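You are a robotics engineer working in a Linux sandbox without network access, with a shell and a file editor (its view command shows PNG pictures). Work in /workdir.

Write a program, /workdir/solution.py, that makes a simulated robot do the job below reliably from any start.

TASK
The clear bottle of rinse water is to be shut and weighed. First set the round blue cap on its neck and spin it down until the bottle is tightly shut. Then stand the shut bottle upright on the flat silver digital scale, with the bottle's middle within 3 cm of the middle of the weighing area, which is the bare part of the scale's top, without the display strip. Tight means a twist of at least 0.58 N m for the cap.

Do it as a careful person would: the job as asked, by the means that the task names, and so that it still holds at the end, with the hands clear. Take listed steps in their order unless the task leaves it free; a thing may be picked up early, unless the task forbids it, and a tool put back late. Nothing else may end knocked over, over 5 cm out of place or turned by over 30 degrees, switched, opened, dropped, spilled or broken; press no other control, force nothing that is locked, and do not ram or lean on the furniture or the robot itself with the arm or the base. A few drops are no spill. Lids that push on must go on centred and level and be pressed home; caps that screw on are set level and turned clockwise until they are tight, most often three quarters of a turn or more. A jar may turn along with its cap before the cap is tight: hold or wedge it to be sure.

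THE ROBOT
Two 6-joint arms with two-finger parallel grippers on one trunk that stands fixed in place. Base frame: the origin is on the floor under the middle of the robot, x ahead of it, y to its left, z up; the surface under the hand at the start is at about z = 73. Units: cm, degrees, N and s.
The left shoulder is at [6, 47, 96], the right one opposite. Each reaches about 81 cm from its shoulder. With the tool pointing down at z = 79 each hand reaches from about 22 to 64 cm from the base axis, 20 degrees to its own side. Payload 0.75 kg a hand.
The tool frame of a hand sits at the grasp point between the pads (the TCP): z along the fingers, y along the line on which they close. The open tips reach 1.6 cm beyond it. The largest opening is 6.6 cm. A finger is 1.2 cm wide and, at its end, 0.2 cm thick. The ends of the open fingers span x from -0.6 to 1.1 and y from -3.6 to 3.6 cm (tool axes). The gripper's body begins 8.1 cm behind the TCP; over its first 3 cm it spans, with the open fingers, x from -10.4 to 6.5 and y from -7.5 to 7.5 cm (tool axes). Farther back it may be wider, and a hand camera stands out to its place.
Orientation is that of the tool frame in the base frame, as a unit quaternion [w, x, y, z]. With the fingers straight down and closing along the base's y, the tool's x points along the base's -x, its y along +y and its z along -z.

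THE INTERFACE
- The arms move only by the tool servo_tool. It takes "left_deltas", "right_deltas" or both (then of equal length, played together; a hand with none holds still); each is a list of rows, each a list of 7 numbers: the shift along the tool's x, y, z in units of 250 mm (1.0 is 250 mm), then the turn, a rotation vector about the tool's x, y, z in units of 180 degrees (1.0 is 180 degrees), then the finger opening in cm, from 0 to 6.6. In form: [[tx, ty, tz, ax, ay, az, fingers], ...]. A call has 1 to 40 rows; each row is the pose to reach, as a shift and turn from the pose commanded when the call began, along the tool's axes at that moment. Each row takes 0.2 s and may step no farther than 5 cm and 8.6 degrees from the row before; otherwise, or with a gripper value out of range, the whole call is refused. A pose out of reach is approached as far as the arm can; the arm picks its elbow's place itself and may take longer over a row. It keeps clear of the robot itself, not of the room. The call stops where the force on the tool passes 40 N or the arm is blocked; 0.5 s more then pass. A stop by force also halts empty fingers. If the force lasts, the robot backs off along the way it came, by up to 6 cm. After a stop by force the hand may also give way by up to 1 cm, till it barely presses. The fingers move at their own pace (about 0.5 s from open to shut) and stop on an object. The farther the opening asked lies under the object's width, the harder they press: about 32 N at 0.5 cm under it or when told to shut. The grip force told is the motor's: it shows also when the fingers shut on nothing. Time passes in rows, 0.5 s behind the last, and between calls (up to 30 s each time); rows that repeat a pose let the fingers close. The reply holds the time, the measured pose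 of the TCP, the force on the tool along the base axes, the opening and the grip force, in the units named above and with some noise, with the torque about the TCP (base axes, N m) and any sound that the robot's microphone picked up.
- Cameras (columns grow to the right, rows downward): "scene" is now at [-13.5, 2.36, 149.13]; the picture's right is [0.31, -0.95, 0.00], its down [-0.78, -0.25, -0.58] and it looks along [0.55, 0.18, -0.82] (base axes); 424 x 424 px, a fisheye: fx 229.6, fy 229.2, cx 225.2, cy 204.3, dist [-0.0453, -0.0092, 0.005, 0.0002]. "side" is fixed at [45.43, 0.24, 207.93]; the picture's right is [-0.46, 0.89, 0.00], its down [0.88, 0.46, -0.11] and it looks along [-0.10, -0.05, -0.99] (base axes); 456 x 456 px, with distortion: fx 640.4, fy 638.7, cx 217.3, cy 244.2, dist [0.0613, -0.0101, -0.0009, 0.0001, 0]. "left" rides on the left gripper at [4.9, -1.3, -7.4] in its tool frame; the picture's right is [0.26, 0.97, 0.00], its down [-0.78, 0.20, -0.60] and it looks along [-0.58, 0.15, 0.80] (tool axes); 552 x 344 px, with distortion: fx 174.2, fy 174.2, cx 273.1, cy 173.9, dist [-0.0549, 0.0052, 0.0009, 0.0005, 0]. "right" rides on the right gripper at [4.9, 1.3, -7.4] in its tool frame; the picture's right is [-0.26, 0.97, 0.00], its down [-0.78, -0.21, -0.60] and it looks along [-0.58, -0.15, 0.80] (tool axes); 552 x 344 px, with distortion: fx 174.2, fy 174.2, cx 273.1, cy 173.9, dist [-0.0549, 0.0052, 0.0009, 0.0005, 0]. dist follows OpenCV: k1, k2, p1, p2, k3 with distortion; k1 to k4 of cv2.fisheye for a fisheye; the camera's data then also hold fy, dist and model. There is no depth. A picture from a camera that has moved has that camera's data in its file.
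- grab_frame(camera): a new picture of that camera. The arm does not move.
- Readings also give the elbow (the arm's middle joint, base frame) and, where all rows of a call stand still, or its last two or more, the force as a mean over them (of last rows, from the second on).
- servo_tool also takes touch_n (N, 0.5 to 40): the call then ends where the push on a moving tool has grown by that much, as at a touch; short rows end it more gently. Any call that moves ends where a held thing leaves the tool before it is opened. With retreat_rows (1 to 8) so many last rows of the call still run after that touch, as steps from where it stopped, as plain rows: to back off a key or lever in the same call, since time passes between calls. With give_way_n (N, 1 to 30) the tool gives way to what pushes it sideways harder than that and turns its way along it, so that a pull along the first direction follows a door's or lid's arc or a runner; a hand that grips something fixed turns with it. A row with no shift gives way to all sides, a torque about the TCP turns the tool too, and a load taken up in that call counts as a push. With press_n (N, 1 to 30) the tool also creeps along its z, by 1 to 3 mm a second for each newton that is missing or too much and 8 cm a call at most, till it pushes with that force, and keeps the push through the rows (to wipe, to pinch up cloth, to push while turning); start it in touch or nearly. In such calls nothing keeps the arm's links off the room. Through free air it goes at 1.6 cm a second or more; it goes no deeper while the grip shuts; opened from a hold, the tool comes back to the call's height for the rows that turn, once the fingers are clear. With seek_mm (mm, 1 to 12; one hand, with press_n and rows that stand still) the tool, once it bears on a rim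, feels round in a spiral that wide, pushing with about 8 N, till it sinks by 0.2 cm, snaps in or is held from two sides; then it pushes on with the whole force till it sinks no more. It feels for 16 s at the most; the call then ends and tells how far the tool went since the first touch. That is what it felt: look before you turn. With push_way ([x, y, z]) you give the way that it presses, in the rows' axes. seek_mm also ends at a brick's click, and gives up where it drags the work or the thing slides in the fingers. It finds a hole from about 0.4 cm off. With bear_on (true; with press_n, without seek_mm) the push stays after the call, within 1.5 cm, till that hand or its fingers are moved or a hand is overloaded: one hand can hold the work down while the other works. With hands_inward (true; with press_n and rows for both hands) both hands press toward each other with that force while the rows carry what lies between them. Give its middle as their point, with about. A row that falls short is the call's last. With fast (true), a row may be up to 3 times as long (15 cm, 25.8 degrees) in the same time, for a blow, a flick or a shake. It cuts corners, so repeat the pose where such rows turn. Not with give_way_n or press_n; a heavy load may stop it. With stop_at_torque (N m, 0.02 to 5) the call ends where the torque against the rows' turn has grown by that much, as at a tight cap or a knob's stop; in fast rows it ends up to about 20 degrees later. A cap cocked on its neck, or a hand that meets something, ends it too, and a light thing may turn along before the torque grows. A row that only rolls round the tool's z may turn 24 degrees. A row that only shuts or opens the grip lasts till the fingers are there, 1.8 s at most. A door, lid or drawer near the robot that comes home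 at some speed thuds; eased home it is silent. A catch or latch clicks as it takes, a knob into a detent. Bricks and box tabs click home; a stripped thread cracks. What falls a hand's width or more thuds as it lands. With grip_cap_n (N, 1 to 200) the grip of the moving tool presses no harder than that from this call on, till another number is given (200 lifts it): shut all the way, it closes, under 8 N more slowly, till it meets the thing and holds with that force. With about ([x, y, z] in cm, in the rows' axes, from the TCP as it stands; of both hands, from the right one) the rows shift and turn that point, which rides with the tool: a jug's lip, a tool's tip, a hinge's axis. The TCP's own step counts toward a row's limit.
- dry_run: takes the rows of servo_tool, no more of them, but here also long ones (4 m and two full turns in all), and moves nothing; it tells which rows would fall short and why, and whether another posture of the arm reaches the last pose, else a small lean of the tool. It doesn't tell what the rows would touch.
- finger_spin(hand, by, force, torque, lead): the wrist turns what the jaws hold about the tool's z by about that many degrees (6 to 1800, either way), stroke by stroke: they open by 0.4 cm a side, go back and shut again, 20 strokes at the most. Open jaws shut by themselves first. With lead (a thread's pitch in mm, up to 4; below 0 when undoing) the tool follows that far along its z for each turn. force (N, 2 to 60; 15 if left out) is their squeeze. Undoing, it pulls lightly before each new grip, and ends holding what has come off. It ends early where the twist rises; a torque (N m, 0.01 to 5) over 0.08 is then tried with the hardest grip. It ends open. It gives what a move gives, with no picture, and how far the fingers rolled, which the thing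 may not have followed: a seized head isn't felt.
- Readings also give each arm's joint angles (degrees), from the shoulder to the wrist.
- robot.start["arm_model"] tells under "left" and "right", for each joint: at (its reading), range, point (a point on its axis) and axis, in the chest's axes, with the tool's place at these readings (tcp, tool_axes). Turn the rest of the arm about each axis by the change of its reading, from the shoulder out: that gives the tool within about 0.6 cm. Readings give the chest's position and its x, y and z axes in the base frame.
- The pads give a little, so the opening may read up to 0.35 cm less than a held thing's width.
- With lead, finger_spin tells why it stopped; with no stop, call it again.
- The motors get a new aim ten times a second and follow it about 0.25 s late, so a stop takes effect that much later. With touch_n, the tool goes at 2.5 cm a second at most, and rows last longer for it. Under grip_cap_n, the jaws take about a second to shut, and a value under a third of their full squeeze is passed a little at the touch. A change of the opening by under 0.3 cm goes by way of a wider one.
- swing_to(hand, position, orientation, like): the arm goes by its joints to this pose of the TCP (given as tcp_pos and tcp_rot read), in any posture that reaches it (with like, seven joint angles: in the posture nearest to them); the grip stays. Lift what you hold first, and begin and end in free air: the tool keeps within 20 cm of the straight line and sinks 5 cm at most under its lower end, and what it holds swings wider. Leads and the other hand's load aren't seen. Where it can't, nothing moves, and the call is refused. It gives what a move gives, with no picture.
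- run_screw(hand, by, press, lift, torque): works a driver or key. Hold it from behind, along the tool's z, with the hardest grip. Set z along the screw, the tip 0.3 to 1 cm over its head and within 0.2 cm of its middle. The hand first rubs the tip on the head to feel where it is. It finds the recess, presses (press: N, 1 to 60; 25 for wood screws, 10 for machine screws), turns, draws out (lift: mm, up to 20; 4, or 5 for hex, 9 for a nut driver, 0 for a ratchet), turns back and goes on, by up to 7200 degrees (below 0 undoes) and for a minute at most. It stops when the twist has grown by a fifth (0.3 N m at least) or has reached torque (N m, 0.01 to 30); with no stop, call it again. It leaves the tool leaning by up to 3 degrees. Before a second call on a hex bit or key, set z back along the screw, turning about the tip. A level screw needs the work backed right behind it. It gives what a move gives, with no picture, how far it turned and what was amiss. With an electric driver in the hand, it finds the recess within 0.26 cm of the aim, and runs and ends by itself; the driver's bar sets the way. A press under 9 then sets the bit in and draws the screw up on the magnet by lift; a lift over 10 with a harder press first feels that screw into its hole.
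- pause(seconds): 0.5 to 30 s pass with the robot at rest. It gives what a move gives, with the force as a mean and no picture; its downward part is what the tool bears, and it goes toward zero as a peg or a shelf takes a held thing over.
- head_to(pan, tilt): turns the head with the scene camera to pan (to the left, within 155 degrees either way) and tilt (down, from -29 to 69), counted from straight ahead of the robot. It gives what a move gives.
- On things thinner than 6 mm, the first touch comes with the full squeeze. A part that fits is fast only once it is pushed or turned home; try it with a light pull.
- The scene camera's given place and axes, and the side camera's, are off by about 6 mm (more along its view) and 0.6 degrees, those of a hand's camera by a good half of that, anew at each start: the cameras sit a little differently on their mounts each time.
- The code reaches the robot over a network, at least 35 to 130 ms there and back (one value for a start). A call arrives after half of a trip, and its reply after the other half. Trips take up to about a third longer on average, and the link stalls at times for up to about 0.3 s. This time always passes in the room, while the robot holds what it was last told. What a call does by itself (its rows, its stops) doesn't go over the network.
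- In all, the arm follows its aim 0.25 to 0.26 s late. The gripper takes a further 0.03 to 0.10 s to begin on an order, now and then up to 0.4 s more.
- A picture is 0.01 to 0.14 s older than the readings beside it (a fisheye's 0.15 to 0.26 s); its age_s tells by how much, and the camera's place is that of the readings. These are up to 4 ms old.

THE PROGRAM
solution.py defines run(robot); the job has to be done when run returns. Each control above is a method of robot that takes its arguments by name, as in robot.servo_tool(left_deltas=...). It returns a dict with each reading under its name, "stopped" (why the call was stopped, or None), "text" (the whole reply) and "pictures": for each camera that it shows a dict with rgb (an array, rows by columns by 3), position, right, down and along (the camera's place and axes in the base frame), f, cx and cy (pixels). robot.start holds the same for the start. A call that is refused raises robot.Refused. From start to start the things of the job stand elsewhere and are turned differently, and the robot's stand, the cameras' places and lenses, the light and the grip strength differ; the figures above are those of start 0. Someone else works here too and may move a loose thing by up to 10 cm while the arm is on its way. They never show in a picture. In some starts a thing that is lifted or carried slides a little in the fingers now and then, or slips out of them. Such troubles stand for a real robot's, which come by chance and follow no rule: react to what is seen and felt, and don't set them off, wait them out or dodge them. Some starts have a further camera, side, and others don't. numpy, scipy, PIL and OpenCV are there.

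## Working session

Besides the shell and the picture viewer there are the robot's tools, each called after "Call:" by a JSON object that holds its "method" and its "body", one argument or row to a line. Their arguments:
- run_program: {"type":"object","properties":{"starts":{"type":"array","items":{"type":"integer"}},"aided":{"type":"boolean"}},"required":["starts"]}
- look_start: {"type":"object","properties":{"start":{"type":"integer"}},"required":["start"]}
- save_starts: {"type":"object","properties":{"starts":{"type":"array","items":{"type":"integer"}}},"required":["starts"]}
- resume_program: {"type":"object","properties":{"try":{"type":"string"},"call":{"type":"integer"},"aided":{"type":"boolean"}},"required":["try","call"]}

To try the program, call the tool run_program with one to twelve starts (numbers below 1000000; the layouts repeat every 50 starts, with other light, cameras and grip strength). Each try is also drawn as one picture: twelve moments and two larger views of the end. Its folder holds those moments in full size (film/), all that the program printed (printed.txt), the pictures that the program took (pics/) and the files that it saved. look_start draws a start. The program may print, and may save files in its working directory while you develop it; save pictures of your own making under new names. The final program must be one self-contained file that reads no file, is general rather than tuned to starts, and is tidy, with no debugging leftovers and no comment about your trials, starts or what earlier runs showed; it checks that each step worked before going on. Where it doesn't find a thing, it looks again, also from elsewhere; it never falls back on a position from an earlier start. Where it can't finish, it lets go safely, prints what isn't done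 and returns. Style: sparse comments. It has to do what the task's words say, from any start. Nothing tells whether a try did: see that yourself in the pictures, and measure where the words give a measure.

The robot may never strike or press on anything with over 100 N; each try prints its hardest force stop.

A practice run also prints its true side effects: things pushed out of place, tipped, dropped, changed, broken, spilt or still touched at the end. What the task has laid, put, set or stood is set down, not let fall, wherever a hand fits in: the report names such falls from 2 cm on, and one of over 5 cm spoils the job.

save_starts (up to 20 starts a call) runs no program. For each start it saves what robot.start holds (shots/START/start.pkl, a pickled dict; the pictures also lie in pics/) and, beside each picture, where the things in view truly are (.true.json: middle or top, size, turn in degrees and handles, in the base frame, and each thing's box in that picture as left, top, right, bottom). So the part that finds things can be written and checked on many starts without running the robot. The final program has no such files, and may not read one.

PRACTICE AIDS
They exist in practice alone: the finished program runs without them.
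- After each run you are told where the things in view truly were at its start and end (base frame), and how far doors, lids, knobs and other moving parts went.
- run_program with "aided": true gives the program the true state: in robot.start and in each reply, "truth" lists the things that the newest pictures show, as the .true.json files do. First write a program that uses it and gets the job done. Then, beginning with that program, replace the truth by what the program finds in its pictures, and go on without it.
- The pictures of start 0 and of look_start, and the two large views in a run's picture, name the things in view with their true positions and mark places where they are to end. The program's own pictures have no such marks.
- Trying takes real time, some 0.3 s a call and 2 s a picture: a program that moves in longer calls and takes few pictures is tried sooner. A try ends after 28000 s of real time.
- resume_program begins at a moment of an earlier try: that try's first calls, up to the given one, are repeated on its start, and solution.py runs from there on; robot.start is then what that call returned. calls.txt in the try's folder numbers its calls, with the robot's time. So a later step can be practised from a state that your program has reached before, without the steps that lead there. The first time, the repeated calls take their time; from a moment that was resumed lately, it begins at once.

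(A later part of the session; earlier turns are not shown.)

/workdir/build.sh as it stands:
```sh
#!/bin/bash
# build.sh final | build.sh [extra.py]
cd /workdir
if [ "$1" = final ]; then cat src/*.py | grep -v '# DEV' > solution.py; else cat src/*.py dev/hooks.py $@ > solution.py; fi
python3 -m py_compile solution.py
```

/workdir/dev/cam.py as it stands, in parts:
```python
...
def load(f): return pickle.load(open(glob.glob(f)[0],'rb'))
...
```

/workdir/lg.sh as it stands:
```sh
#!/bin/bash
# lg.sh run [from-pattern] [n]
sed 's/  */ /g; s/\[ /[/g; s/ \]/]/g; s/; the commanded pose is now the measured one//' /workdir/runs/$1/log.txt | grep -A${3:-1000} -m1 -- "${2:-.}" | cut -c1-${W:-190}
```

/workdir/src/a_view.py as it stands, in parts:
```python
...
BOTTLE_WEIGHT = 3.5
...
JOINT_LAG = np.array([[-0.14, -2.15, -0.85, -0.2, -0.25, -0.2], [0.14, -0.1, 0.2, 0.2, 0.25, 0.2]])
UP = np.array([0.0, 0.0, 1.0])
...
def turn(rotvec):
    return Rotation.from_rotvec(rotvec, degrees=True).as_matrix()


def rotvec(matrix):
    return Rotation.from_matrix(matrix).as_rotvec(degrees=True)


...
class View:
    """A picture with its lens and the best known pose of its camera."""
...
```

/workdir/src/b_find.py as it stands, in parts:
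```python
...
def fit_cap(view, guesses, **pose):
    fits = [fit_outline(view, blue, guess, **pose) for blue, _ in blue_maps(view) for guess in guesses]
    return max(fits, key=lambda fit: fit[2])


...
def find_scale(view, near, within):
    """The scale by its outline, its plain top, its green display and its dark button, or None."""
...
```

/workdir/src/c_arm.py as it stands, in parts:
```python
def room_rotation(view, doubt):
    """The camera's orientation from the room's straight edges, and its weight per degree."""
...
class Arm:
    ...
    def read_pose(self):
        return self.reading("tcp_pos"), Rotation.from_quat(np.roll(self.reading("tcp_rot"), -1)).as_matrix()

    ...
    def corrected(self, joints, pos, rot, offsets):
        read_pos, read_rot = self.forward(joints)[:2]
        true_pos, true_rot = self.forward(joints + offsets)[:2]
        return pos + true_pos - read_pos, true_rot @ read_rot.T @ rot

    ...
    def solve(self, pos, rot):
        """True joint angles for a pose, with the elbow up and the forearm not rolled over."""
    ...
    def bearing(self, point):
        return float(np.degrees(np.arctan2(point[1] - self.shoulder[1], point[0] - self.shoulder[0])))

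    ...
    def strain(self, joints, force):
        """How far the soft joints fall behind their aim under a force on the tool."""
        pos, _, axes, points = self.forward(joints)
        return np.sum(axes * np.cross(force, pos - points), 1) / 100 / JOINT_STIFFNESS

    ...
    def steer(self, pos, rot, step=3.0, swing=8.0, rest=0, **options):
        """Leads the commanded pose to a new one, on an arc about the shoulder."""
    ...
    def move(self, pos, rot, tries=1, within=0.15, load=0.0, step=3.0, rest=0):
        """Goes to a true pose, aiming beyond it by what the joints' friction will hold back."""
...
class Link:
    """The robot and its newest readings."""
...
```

```bash
cd /workdir && ls runs/027_start43/pics/*.png | xargs -n1 basename | tr '\n' ' '; echo; grep grab runs/027_start43/calls.txt | tr '\n' ';'; cat runs/027_start43/pics/007_scene.json | head -c 600; python3 - <<'E'
import glob,json,cv2,numpy as np,solution as S
np.set_printoptions(precision=1,suppress=True)
for f in sorted(glob.glob('runs/027_start43/pics/*_scene.png')):
    d=json.load(open(f[:-3]+'json')); d['rgb']=cv2.imread(f)[...,::-1]
    try:
        v=S.View(d); v.rot=S.room_rotation(v,1)[0]; s=S.find_scale(v,(45,-15),15); print(f[-13:],s and s.pan, s and S.rotvec(s.rot))
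    except Exception as e: print(f,repr(e))
E
```

```text
000_left.png 000_right.png 000_scene.png 000_side.png 001_left.png 002_right.png 007_scene.png 008_scene.png 010_right.png 013_scene.png 015_left.png 018_left.png 030_right.png 033_right.png 051_right.png 060_left.png 064_left.png 066_left.png 068_left.png 073_left.png 076_left.png 087_left.png 097_left.png 106_left.png 114_left.png 140_scene.png 142_right.png 144_right.png 154_right.png 156_right.png 162_right.png 165_right.png 166_scene.png 168_right.png 170_right.png 171_scene.png 178_scene.png 180_right.png 
1 0.1 s grab_frame;2 0.3 s grab_frame;6 6.1 s grab_frame;7 6.8 s grab_frame;9 10.1 s grab_frame;11 13.6 s grab_frame;13 16.0 s grab_frame;15 18.9 s grab_frame;25 33.5 s grab_frame;27 36.1 s grab_frame;42 57.6 s grab_frame;49 68.8 s grab_frame;52 74.2 s grab_frame;54 76.5 s grab_frame;56 78.2 s grab_frame;59 98.9 s grab_frame;62 101.8 s grab_frame;71 114.2 s grab_frame;79 130.5 s grab_frame;86 144.6 s grab_frame;93 158.9 s grab_frame;116 191.8 s grab_frame;118 195.7 s grab_frame;120 198.1 s grab_frame;129 208.2 s grab_frame;131 210.6 s grab_frame;136 215.0 s grab_frame;139 219.9 s grab_frame;140 220.5 s grab_frame;142 221.6 s grab_frame;144 223.5 s grab_frame;145 224.2 s grab_frame;152 233.9 s grab_frame;154 236.6 s grab_frame;{"position": [-12.83, -0.01, 149.48], "right": [-0.0004, -1.0, 0.0], "down": [-0.7884, 0.0003, -0.6151], "along": [0.6151, -0.0003, -0.7884], "f": 229.6, "cx": 225.2, "cy": 204.3, "fy": 229.2, "dist": [-0.0453, -0.0092, 0.005, 0.0002], "model": "fisheye", "age_s": 0.225}000_scene.png [ 47.3 -16.2  74.8] [0. 0. 0.]
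007_scene.png [ 47.4 -15.6  74.8] [0. 0. 0.]
008_scene.png [ 47.2 -15.8  74.8] [0. 0. 0.]
013_scene.png [ 47.4 -15.8  74.8] [0. 0. 0.]
140_scene.png [ 47.3 -15.8  74.8] [0. 0. 0.]
166_scene.png [ 47.6 -18.5  74.8] [0. 0. 4.]
171_scene.png [ 48.  -18.5  74.8] [0. 0. 4.]
178_scene.png [ 47.6 -18.3  74.8] [0. 0. 8.]
```

View /workdir/runs/027_start43/film.png

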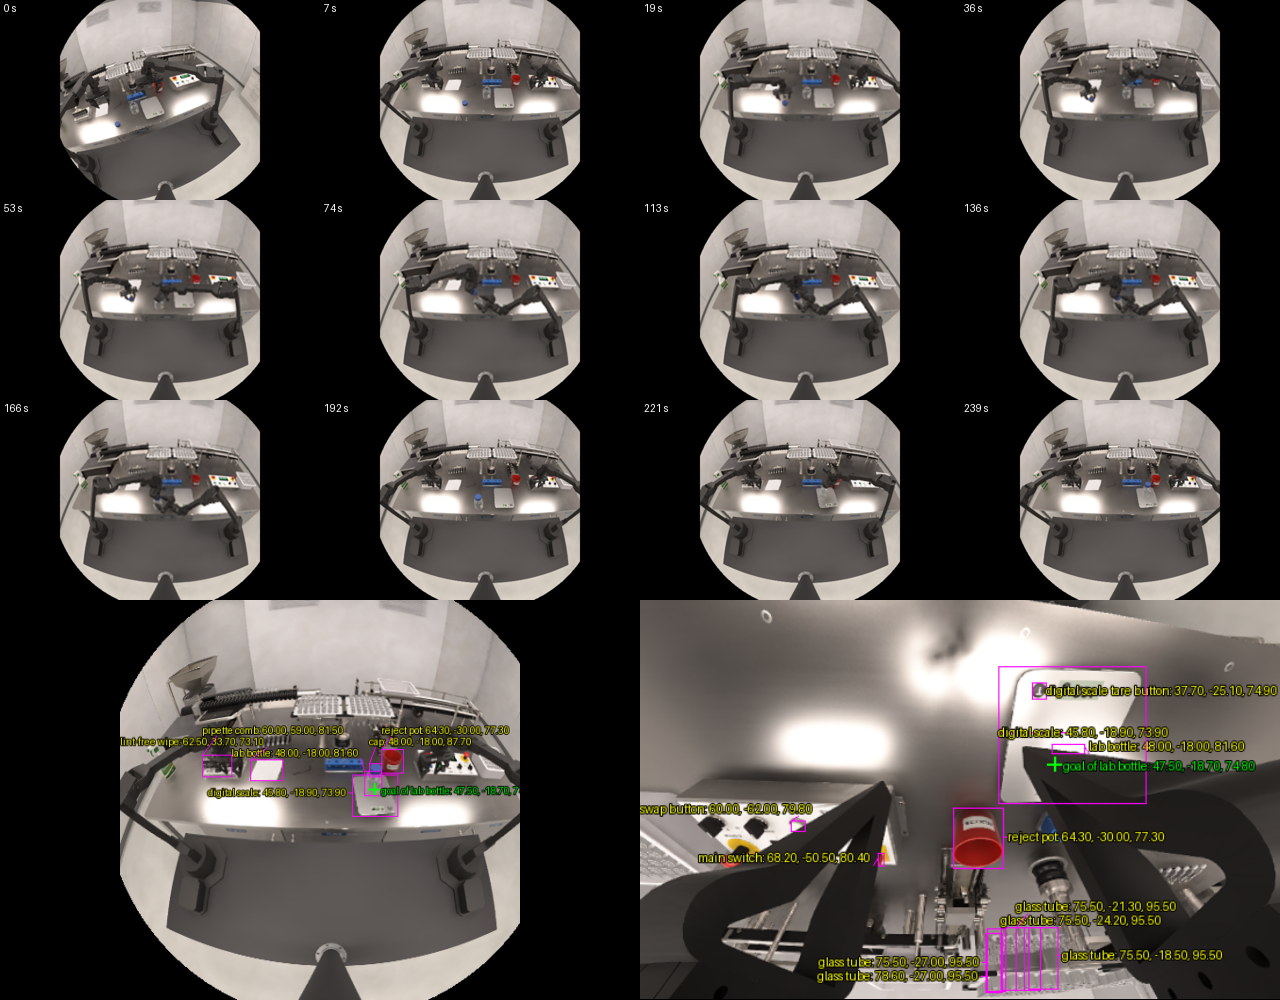

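```bash
cd /workdir && sed -n 120,148p runs/027_start43/calls.txt | tr '\n' ';'; python3 - <<'E'
import glob,json,cv2,numpy as np,solution as S
np.set_printoptions(precision=2,suppress=True)
ims=[];print()
for n in (144,154,156,162,165,168,170):
    f=f'runs/027_start43/pics/{n}_right.png'
    d=json.load(open(f[:-3]+'json')); im=cv2.imread(f); d['rgb']=im[...,::-1]
    v=S.View(d); r0=v.rot; v.rot=S.room_rotation(v,6)[0]
    c,_,sh=S.fit_cap(v,[v.pos+v.rot[:,2]*9.5-S.UP*k for k in (0,1,2)])
    print(n,v.pos,'cap',c,c-v.pos,round(sh,2),(c-v.pos)@v.rot)
    im=im.copy(); cv2.putText(im,str(n),(3,15),0,0.55,(0,0,255),2); ims.append(im)
cv2.imwrite('/tmp/m.png',np.vstack([np.hstack(ims[1:4]),np.hstack(ims[4:])]))
E
```

```text
120 198.1 s grab_frame;121 199.2 s servo_tool;122 200.1 s servo_tool;123 202.3 s servo_tool;124 203.1 s servo_tool;125 204.3 s servo_tool;126 205.8 s servo_tool;127 207.4 s servo_tool;128 208.1 s servo_tool;129 208.2 s grab_frame;130 210.6 s servo_tool;131 210.6 s grab_frame;132 212.2 s servo_tool;133 213.3 s servo_tool;134 214.2 s servo_tool;135 215.0 s servo_tool;136 215.0 s grab_frame;137 219.1 s servo_tool;138 219.9 s servo_tool;139 219.9 s grab_frame;140 220.5 s grab_frame;141 221.6 s servo_tool;142 221.6 s grab_frame;143 223.4 s servo_tool;144 223.5 s grab_frame;145 224.2 s grab_frame;146 227.4 s servo_tool;147 228.6 s servo_tool;148 229.5 s servo_tool;
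144 [31.07 -0.92 95.1 ] cap [35.71  4.75 90.03] [ 4.64  5.67 -5.07] 0.3 [-0.47 -1.58  8.76]
154 [31.17 -0.85 91.29] cap [36.08  5.15 87.17] [ 4.91  6.   -4.12] 0.99 [-0.19 -0.55  8.76]
156 [33.52 -6.35 91.62] cap [38.96 -0.81 87.57] [ 5.44  5.54 -4.05] 0.99 [-0.18 -0.54  8.74]
162 [33.63 -6.44 93.25] cap [39.05 -0.9  89.12] [ 5.42  5.54 -4.13] 0.99 [-0.18 -0.55  8.77]
165 [ 39.46 -20.28  93.04] cap [ 46.17 -16.74  88.94] [ 6.71  3.54 -4.1 ] 1.0 [-0.2  -0.57  8.6 ]
168 [ 39.54 -20.28  93.1 ] cap [ 46.21 -16.45  89.17] [ 6.67  3.83 -3.93] 0.91 [-0.2  -0.57  8.61]
170 [ 39.63 -22.55  93.18] cap [ 46.52 -19.32  89.09] [ 6.89  3.23 -4.09] 1.0 [-0.19 -0.57  8.62]
```

View /tmp/m.png

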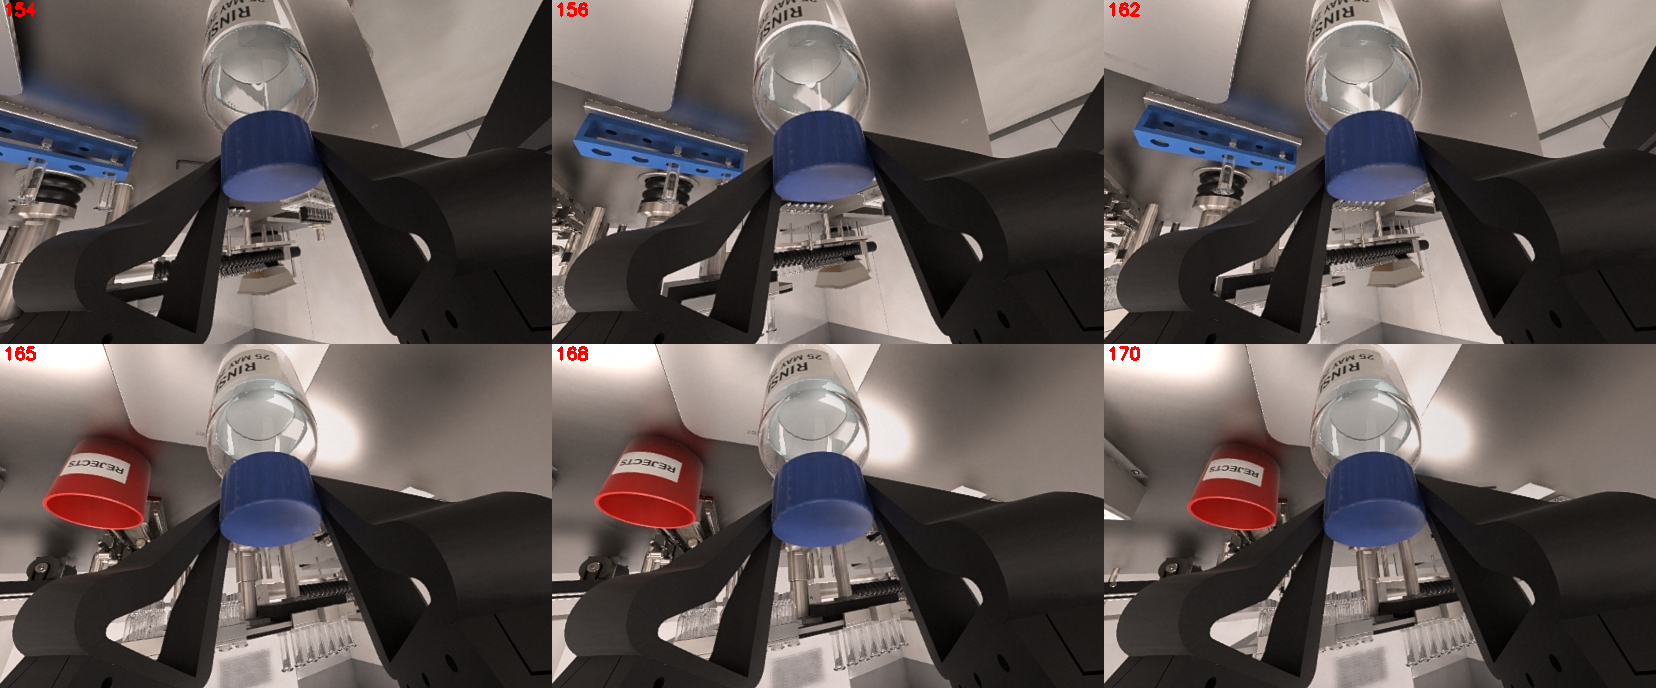

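```bash
cd /workdir && cp solution.py solution_027.py && cp -r src src_027 && ./build.sh
```

```text
(no output)
```

Call:
{"method": "run_program", "body": {
  "starts": [43],
  "aided": true
}}

```text
start 43: the program ran to its end; ended at 235 s after 154 calls; force stops 0; side effects: none; picture: runs/028_start43/film.png
truly, at the start (base frame, cm): lab bottle middle [47.2, -0.8, 79.8], turned -28.0 degrees; digital scale pan top [47.1, -16.0, 74.8], turned -90.0 degrees; digital scale tare button middle [36.7, -21.5, 74.9], slid to -0.0 (shut 0.0, open 0.2); digital scale middle [45.3, -16.0, 73.9], turned -90.0 degrees; cap middle [39.0, 18.0, 74.3], turned -90.0 degrees; glass tube middle [62.8, -5.8, 78.8], turned -90.0 degrees; glass tube middle [62.8, 1.4, 78.8], turned -90.0 degrees; blue tube stand middle [62.8, -6.0, 75.5], turned -90.0 degrees; glass tube middle [75.5, -12.8, 95.5], turned -90.0 degrees; glass tube middle [75.5, -15.7, 95.5], turned -90.0 degrees; glass tube middle [75.5, -10.0, 95.5], turned -90.0 degrees; glass tube middle [75.5, -18.5, 95.5], turned -90.0 degrees; glass tube middle [75.5, -21.3, 95.5], turned -90.0 degrees; glass tube middle [75.3, 15.2, 101.0], turned -90.0 degrees; glass tube middle [75.3, -1.8, 101.0], turned -90.0 degrees; glass tube middle [75.3, 12.4, 101.0], turned -90.0 degrees
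truly, at the end (base frame, cm): lab bottle middle [46.6, -16.0, 81.6], turned -44.0 degrees; digital scale pan top [47.1, -16.0, 74.8], turned -90.0 degrees; cap middle [46.6, -16.0, 87.7], turned 119.0 degrees; digital scale tare button middle [36.7, -21.5, 74.9], slid to -0.0 (shut 0.0, open 0.2); digital scale middle [45.3, -16.0, 73.9], turned -90.0 degrees; reject pot middle [64.3, -30.0, 77.3], turned -90.0 degrees; lint-free wipe middle [62.5, 33.7, 73.1], its own corners [[55.2, 41.6, 73.1], [54.8, 26.9, 73.2], [69.5, 26.1, 73.1], [69.9, 40.8, 73.1]], 100% lying open; pipette comb middle [60.0, 59.0, 81.5], turned -90.0 degrees; swap button middle [60.0, -62.0, 79.8], slid to -0.0 (shut 0.0, open 0.4); glass tube middle [75.5, -27.0, 95.5], turned -90.0 degrees; glass tube middle [75.5, -24.2, 95.5], turned -90.0 degrees; glass tube middle [75.5, -21.3, 95.5], turned -90.0 degrees; hex key middle [61.8, 15.0, 73.2], turned -70.0 degrees; glass tube middle [75.5, -18.5, 95.5], turned -90.0 degrees; glass tube middle [78.6, -27.0, 95.5], turned -90.0 degrees; glass tube middle [78.6, -24.2, 95.5], turned -90.0 degrees
truly, parts that move: digital scale tare button slides from 0 (shut) to 2 (open) mm: -0 at the start, -0 to -0 on the way, -0 at the end; reset button slides from 0 (shut) to 4 (open) mm: -0 at the start, -0 to -0 on the way, -0 at the end; middle left machine door turns from 0 (shut) to 100 (open) degrees: 0 at the start, 0 to 0 on the way, 0 at the end; far left machine door turns from 0 (shut) to 100 (open) degrees: 0 at the start, 0 to 0 on the way, 0 at the end; main switch turns from 0 (shut) to 90 (open) degrees: 90 at the start, 90 to 90 on the way, 90 at the end; swap button slides from 0 (shut) to 4 (open) mm: -0 at the start, -0 to -0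 on the way, -0 at the end
```

```bash
cd /workdir && W=150 ./lg.sh 028_start43 '#120 ' 48; cat > solution.py <<'E'
def run(robot):
    r = robot.grab_frame(camera="scene")
    print(r["right_tcp_pos"], r["right_force"], [(t["name"], t.get("centre"), t.get("tilt")) for t in r["truth"] if t["name"] in ("lab bottle", "digital scale")])
E
```

```text
 #120 t189.1 l [37.95 36.09 97.12] j6 -2.9 F [14.0, -5.1, 1.8] Mz 0.04 w 6.6 0.1 | 6.6 0.09 -8.8 
move left [38. 36.18 96.6] err [-0.05 -0.09 0.52] [-0.95 -0.83 0.21] slack 22.54
 #121 t190.2 r [33. 0.11 88.25] j6 -3.0 F [5.0, 8.6, -12.8] Mz -0.13 w 6.6 0.2 | 6.6 0.07 -0.5 
move right [33.04 0.18 88.35] err [-0.05 -0.07 -0.1] [-0.18 0.11 0.03] slack 25.32
 #122 t191.8 r [30.95 -3.4 94.78] j6 -3.0 F [4.5, 9.8, -13.4] Mz -0.07 w 6.6 0.1 | 6.6 0.03 -0.2 
move right [31.05 -3.29 94.6] err [-0.11 -0.11 0.18] [-0.04 -0.05 0.24] slack 30.13
 #123 t195.4 r [37.98 -36.07 97.01] j6 -3.2 F [-12.9, -3.0, -4.5] Mz -0.03 w 6.6 0.1 | 6.6 0.08 0.9 
move right [38. -36.2 96.6] err [-0.02 0.13 0.41] [0.5 -0.59 -0.06] slack 22.54
#124 pic scene T[35.9, 5.0, 85.9] y142.0 t0 T[35.9, 5.0, 79.8] y-21.0 t0
scale [47.42 -15.7 74.8] 1.03 T[47.1, -16.0, 74.8] y-90.0 tNone
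 #125 t199.3 r [34.46 1.32 97.] j6 -3.8 F [-10.5, -18.4, -4.6] Mz 0.0 w 6.6 0.0 | 6.6 0.05 -0.6 
move right [34.5 1.63 97.18] err [-0.04 -0.31 -0.18] [-0.14 0.56 0.09] slack 7.17
#126 pic right T[35.9, 5.0, 85.9] y142.0 t0 T[35.9, 5.0, 79.8] y-21.0 t0
see shut bottle [35.51 5.09 85.91] 
note right shut bottle raw [35.51 5.09 85.91] now [35.51 5.09 85.91] [35.52 5.1 85.9] T[35.9, 5.0, 85.9] y142.0 t0 [0.15 -0.3 0.25 0.79 -0.63 3.11] [-
off centre [-11.9 20.8 11.1] [-10.85 20.87 11.1]
margins [0.72 0.91 1. 1. 0.7 0.18 -0.21 0.31 0.83 1. 1. 1. 1. 1. 1.]
 #127 t201.9 r [35.51 4.97 91.63] j6 -3.6 F [0.3, -0.2, 5.1] Mz -0.01 w 6.6 0.1 | 6.6 0.05 -0.9 
move right [35.5 5.06 91.87] err [0.01 -0.1 -0.24] [-0.42 0.39 0.18] slack 9.0
#128 pic right T[35.9, 5.0, 85.9] y142.0 t0 T[35.9, 5.0, 79.8] y-21.0 t0
see shut bottle [35.52 4.99 85.92] 
note right shut bottle raw [35.52 4.99 85.92] now [35.53 5.02 85.91] [35.54 5.03 85.9] T[35.9, 5.0, 85.9] y142.0 t0 [0.16 -0.24 0.15 0.79 -0.57 3.12] 
 #129 t203.1 r [35.45 5.16 89.22] j6 -3.2 F [3.7, 1.7, 6.0] Mz -0.03 w 6.6 0.0 | 6.6 0.03 -1.1 
move right [35.52 4.99 89.37] err [-0.07 0.17 -0.15] [0. 0.14 0.04] slack 9.64
 #130 t205.1 r [35.48 4.88 85.83] j6 -2.8 F [2.8, 2.5, 5.6] Mz -0.03 w 6.6 0.0 | 6.6 0.03 -1.3 
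 #131 t206.9 r [35.46 5.02 85.9] j6 -3.1 F [-1.1, -5.2, -7.0] Mz -0.01 w 6.6 0.0 | 6.6 0.02 -1.4 
 #132 t207.7 r [35.43 5.08 86.05] j6 -3.3 F [1.9, 4.7, -7.6] Mz 0.04 w 6.6 0.2 | 6.6 0.06 -1.1 
move right [35.52 4.99 86.37] err [-0.09 0.09 -0.32] [-0.14 0.01 0.2] slack 10.18
 #133 t209.1 r [35.4 5.11 86.06] j6 -3.5 F [3.0, 4.5, -2.5] Mz 0.02 w 4.54 32.8 | 6.6 0.04 -2.6 
 #134 t210.3 r [35.33 4.95 86.66] j6 -3.4 F [0.4, 2.8, -14.9] Mz 0.0 w 4.54 32.8 | 6.6 0.04 -1.8 
 #135 t211.1 r [35.48 5.02 87.33] j6 -3.2 F [13.5, 21.9, -9.6] Mz -0.03 w 4.54 32.8 | 6.6 0.02 -0.9 
move right [35.4 5.11 87.26] err [0.08 -0.09 0.07] [-0.29 -0.13 -0.11] slack 9.99
#136 pic right T[35.8, 5.0, 87.2] y142.0 t1 T[35.8, 5.0, 81.1] y-22.0 t1
slid -0.27 1.0
 #137 t213.3 r [37.93 0.21 87.27] j6 -3.4 F [12.9, 19.9, -9.5] Mz 0.0 w 4.54 33.1 | 6.6 0.04 -1.9 
move right [38.02 0.1 87.26] err [-0.09 0.12 0.01] [0.42 -0.2 0.] slack 12.83
#138 pic right T[38.2, 0.2, 87.0] y137.0 t0 T[38.2, 0.2, 81.0] y-26.0 t0
slid -0.29 0.99
 #139 t215.0 r [37.91 0.17 89.19] j6 -3.4 F [0.8, 0.7, -15.9] Mz 0.01 w 4.54 32.5 | 6.6 0.05 -0.8 
move right [38.02 0.1 89.06] err [-0.11 0.08 0.13] [0.15 0.07 0.01] slack 12.47
#140 pic right T[38.2, 0.1, 89.0] y137.0 t0 T[38.2, 0.1, 82.9] y-26.0 t0
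slid -0.29 0.99
 #141 t219.1 r [46.39 -15.79 89.19] j6 -4.6 F [16.7, 13.5, -9.7] Mz -0.03 w 4.54 33.0 | 6.6 0.01 -2.1 
move right [46.27 -15.65 89.06] err [0.12 -0.14 0.13] [0.36 -0.01 -0.06] slack 18.23
#142 pic right T[46.7, -15.9, 88.9] y119.0 t0 T[46.7, -15.9, 82.8] y-44.0 t0
slid -0.29 0.95
#143 pic scene T[46.7, -16.0, 88.9] y119.0 t0 T[46.7, -16.0, 82.8] y-44.0 t0
scale [47.74 -15.51 74.8] 0.98 T[47.1, -16.0, 74.8] y-90.0 tNone
#144 pic right T[46.7, -16.0, 88.9] y119.0 t0 T[46.7, -16.0, 82.8] y-44.0 t0
```

Call:
{"method": "resume_program", "body": {
  "try": "027_start43",
  "call": 136,
  "aided": true
}}

```text
start 43: the program crashed; ended at 215 s after 1 calls; force stops 0; side effects: water bottle/cap is still touched; water bottle does not stay where it was left; water bottle/cap does not stay where it was left; picture: runs/029_start43/film.png
truly, at the start (base frame, cm): lab bottle middle [47.2, -0.8, 79.8], turned -28.0 degrees; digital scale pan top [47.1, -16.0, 74.8], turned -90.0 degrees; digital scale tare button middle [36.7, -21.5, 74.9], slid to -0.0 (shut 0.0, open 0.2); digital scale middle [45.3, -16.0, 73.9], turned -90.0 degrees; cap middle [39.0, 18.0, 74.3], turned -90.0 degrees; glass tube middle [62.8, -5.8, 78.8], turned -90.0 degrees; glass tube middle [62.8, 1.4, 78.8], turned -90.0 degrees; blue tube stand middle [62.8, -6.0, 75.5], turned -90.0 degrees; glass tube middle [75.5, -12.8, 95.5], turned -90.0 degrees; glass tube middle [75.5, -15.7, 95.5], turned -90.0 degrees; glass tube middle [75.5, -10.0, 95.5], turned -90.0 degrees; glass tube middle [75.5, -18.5, 95.5], turned -90.0 degrees; glass tube middle [75.5, -21.3, 95.5], turned -90.0 degrees; glass tube middle [75.3, 15.2, 101.0], turned -90.0 degrees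; glass tube middle [75.3, -1.8, 101.0], turned -90.0 degrees; glass tube middle [75.3, 12.4, 101.0], turned -90.0 degrees
truly, at the end (base frame, cm): lab bottle middle [39.1, -0.3, 82.9], turned -21.0 degrees; digital scale pan top [47.1, -16.0, 74.8], turned -90.0 degrees; cap middle [39.1, -0.2, 88.9], turned -109.0 degrees; digital scale middle [45.3, -16.0, 73.9], turned -90.0 degrees; digital scale tare button middle [36.7, -21.5, 74.9], slid to -0.0 (shut 0.0, open 0.2); glass tube middle [62.8, 1.4, 78.8], turned -90.0 degrees; glass tube middle [62.8, -5.8, 78.8], turned -90.0 degrees; blue tube stand middle [62.8, -6.0, 75.5], turned -90.0 degrees; hex key middle [61.8, 15.0, 73.2], turned -70.0 degrees; lint-free wipe middle [62.5, 33.7, 73.1], its own corners [[55.2, 41.6, 73.1], [54.8, 26.9, 73.2], [69.5, 26.1, 73.1], [69.9, 40.8, 73.1]], 100% lying open; pipette comb middle [60.0, 59.0, 81.5], turned -90.0 degrees; glass tube middle [75.3, -1.8, 101.0], turned -90.0 degrees; glass tube middle [75.3, 1.0, 101.0], turned -90.0 degrees; glass tube middle [75.3, 3.9, 101.0], turned -90.0 degrees; glass tube middle [75.3, 6.7, 101.0], turned -90.0 degrees; glass tube middle [75.3, 9.5, 101.0], turned -90.0 degrees
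truly, parts that move: digital scale tare button slides from 0 (shut) to 2 (open) mm: -0 at the start, -0 to -0 on the way, -0 at the end; reset button slides from 0 (shut) to 4 (open) mm: -0 at the start, -0 to -0 on the way, -0 at the end; middle left machine door turns from 0 (shut) to 100 (open) degrees: 0 at the start, 0 to 0 on the way, 0 at the end; far left machine door turns from 0 (shut) to 100 (open) degrees: 0 at the start, 0 to 0 on the way, 0 at the end
Traceback (most recent call last):
  File "solution.py", line 3, in run
    print(r["right_tcp_pos"], r["right_force"], [(t["name"], t.get("centre"), t.get("tilt")) for t in r["truth"] if t["name"] in ("lab bottle", "digital scale")])
          ~^^^^^^^^^^^^^^^^^
KeyError: 'right_tcp_pos'
```

```bash
cd /workdir && cp solution_027.py solution.py
```

```text
(no output)
```

```bash
cd /workdir && cat > dev/e11.py <<'E'

def run(robot):
    s = robot.start
    print("before", s["right_tcp_pos"], s["right_force"])
    if "arm_model" not in s:
        print("no model"); return
    link = Link(robot); arm = link.arms["right"]; arm.grip = 0
    pos, rot = arm.read_pose()
    F = np.array(s["right_force"])
    now = arm.solve(pos, rot)
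    lag = JOINT_LAG.mean(0) + arm.strain(now, F + UP * 3)
    print("lag", lag)
    arm.aim = arm.corrected(now, pos, rot, lag)
    goal = pos + [7.1, -15.8, 0]
    rows = []
    orig = arm.servo
    arm.servo = lambda r, **o: rows.extend(r)
    link.state["text"] = ""
    arm.move(goal, turn(UP * (arm.bearing(goal) - arm.bearing(pos))) @ rot, step=1.5, load=BOTTLE_WEIGHT)
    arm.servo = orig
    p0, r0 = arm.aim
    for row in np.array(rows)[1::2]:
        arm.steer(p0 + r0 @ row[:3] * 25, r0 @ turn(row[3:6] * 180), step=1.5)
        r = robot.grab_frame(camera="scene")
        print(arm.read_pose()[0], [(t["name"], t.get("centre"), t.get("tilt")) for t in r["truth"] if t["name"] in ("lab bottle", "digital scale")])
E
./build.sh dev/e11.py
```

```text
(no output)
```

Call:
{"method": "resume_program", "body": {
  "try": "027_start43",
  "call": 135,
  "aided": true
}}

```text
start 43: the program ran to its end; ended at 223 s after 14 calls; force stops 0; side effects: water bottle/cap is still touched; picture: runs/030_start43/film.png
truly, at the start (base frame, cm): lab bottle middle [47.2, -0.8, 79.8], turned -28.0 degrees; digital scale pan top [47.1, -16.0, 74.8], turned -90.0 degrees; digital scale tare button middle [36.7, -21.5, 74.9], slid to -0.0 (shut 0.0, open 0.2); digital scale middle [45.3, -16.0, 73.9], turned -90.0 degrees; cap middle [39.0, 18.0, 74.3], turned -90.0 degrees; glass tube middle [62.8, -5.8, 78.8], turned -90.0 degrees; glass tube middle [62.8, 1.4, 78.8], turned -90.0 degrees; blue tube stand middle [62.8, -6.0, 75.5], turned -90.0 degrees; glass tube middle [75.5, -12.8, 95.5], turned -90.0 degrees; glass tube middle [75.5, -15.7, 95.5], turned -90.0 degrees; glass tube middle [75.5, -10.0, 95.5], turned -90.0 degrees; glass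 tube middle [75.5, -18.5, 95.5], turned -90.0 degrees; glass tube middle [75.5, -21.3, 95.5], turned -90.0 degrees; glass tube middle [75.3, 15.2, 101.0], turned -90.0 degrees; glass tube middle [75.3, -1.8, 101.0], turned -90.0 degrees; glass tube middle [75.3, 12.4, 101.0], turned -90.0 degrees
truly, at the end (base frame, cm): lab bottle middle [46.1, -15.4, 82.5], turned -38.0 degrees; digital scale pan top [47.1, -16.5, 74.8], turned -88.0 degrees; cap middle [46.1, -15.4, 88.5], turned -125.0 degrees; digital scale middle [45.3, -16.6, 73.9], turned -88.0 degrees; digital scale tare button middle [37.0, -22.5, 74.9], slid to -0.0 (shut 0.0, open 0.2); glass tube middle [62.8, -5.8, 78.8], turned -90.0 degrees; blue tube stand middle [62.8, -6.0, 75.5], turned -90.0 degrees; glass tube middle [62.8, 1.4, 78.8], turned -90.0 degrees; reject pot middle [64.3, -30.0, 77.3], turned -90.0 degrees; glass tube middle [75.5, -12.8, 95.5], turned -90.0 degrees; glass tube middle [75.5, -18.5, 95.5], turned -90.0 degrees; glass tube middle [75.5, -10.0, 95.5], turned -90.0 degrees; glass tube middle [75.5, -21.3, 95.5], turned -90.0 degrees; glass tube middle [75.5, -24.2, 95.5], turned -90.0 degrees; glass tube middle [75.5, -27.0, 95.5], turned -90.0 degrees; glass tube middle [78.6, -10.0, 95.5], turned -90.0 degrees
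truly, parts that move: digital scale tare button slides from 0 (shut) to 2 (open) mm: -0 at the start, -0 to -0 on the way, -0 at the end; reset button slides from 0 (shut) to 4 (open) mm: -0 at the start, -0 to -0 on the way, -0 at the end; middle left machine door turns from 0 (shut) to 100 (open) degrees: 0 at the start, 0 to 0 on the way, 0 at the end; far left machine door turns from 0 (shut) to 100 (open) degrees: 0 at the start, 0 to 0 on the way, 0 at the end
before [39.02, -0.5, 89.24] [-1.6, -2.6, 1.6]
lag [ 0.05 -0.12  0.01  0.01 -0.03 -0.  ]
[39.43 -1.31 88.67] [('lab bottle', [39.5, -1.2, 82.3], 1), ('digital scale', [45.3, -16.0, 73.9], 0)]
[40.57 -3.76 87.03] [('lab bottle', [40.5, -3.8, 80.6], 2), ('digital scale', [45.3, -16.0, 73.9], 0)]
[42.07 -6.24 88.03] [('lab bottle', [42.1, -6.1, 81.6], 1), ('digital scale', [45.3, -16.6, 73.9], 0)]
[43.18 -8.7  88.1 ] [('lab bottle', [43.3, -8.6, 81.6], 1), ('digital scale', [45.3, -16.6, 73.9], 0)]
[ 44.35 -11.26  88.26] [('lab bottle', [44.5, -11.2, 81.8], 1), ('digital scale', [45.3, -16.6, 73.9], 0)]
[ 45.18 -13.46  88.71] [('lab bottle', [45.3, -13.4, 82.2], 1), ('digital scale', [45.3, -16.6, 73.9], 0)]
[ 45.89 -15.56  88.99] [('lab bottle', [46.1, -15.4, 82.5], 1), ('digital scale', [45.3, -16.6, 73.9], 0)]
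```

```bash
cd /workdir && cp solution_027.py solution.py
```

```text
(no output)
```

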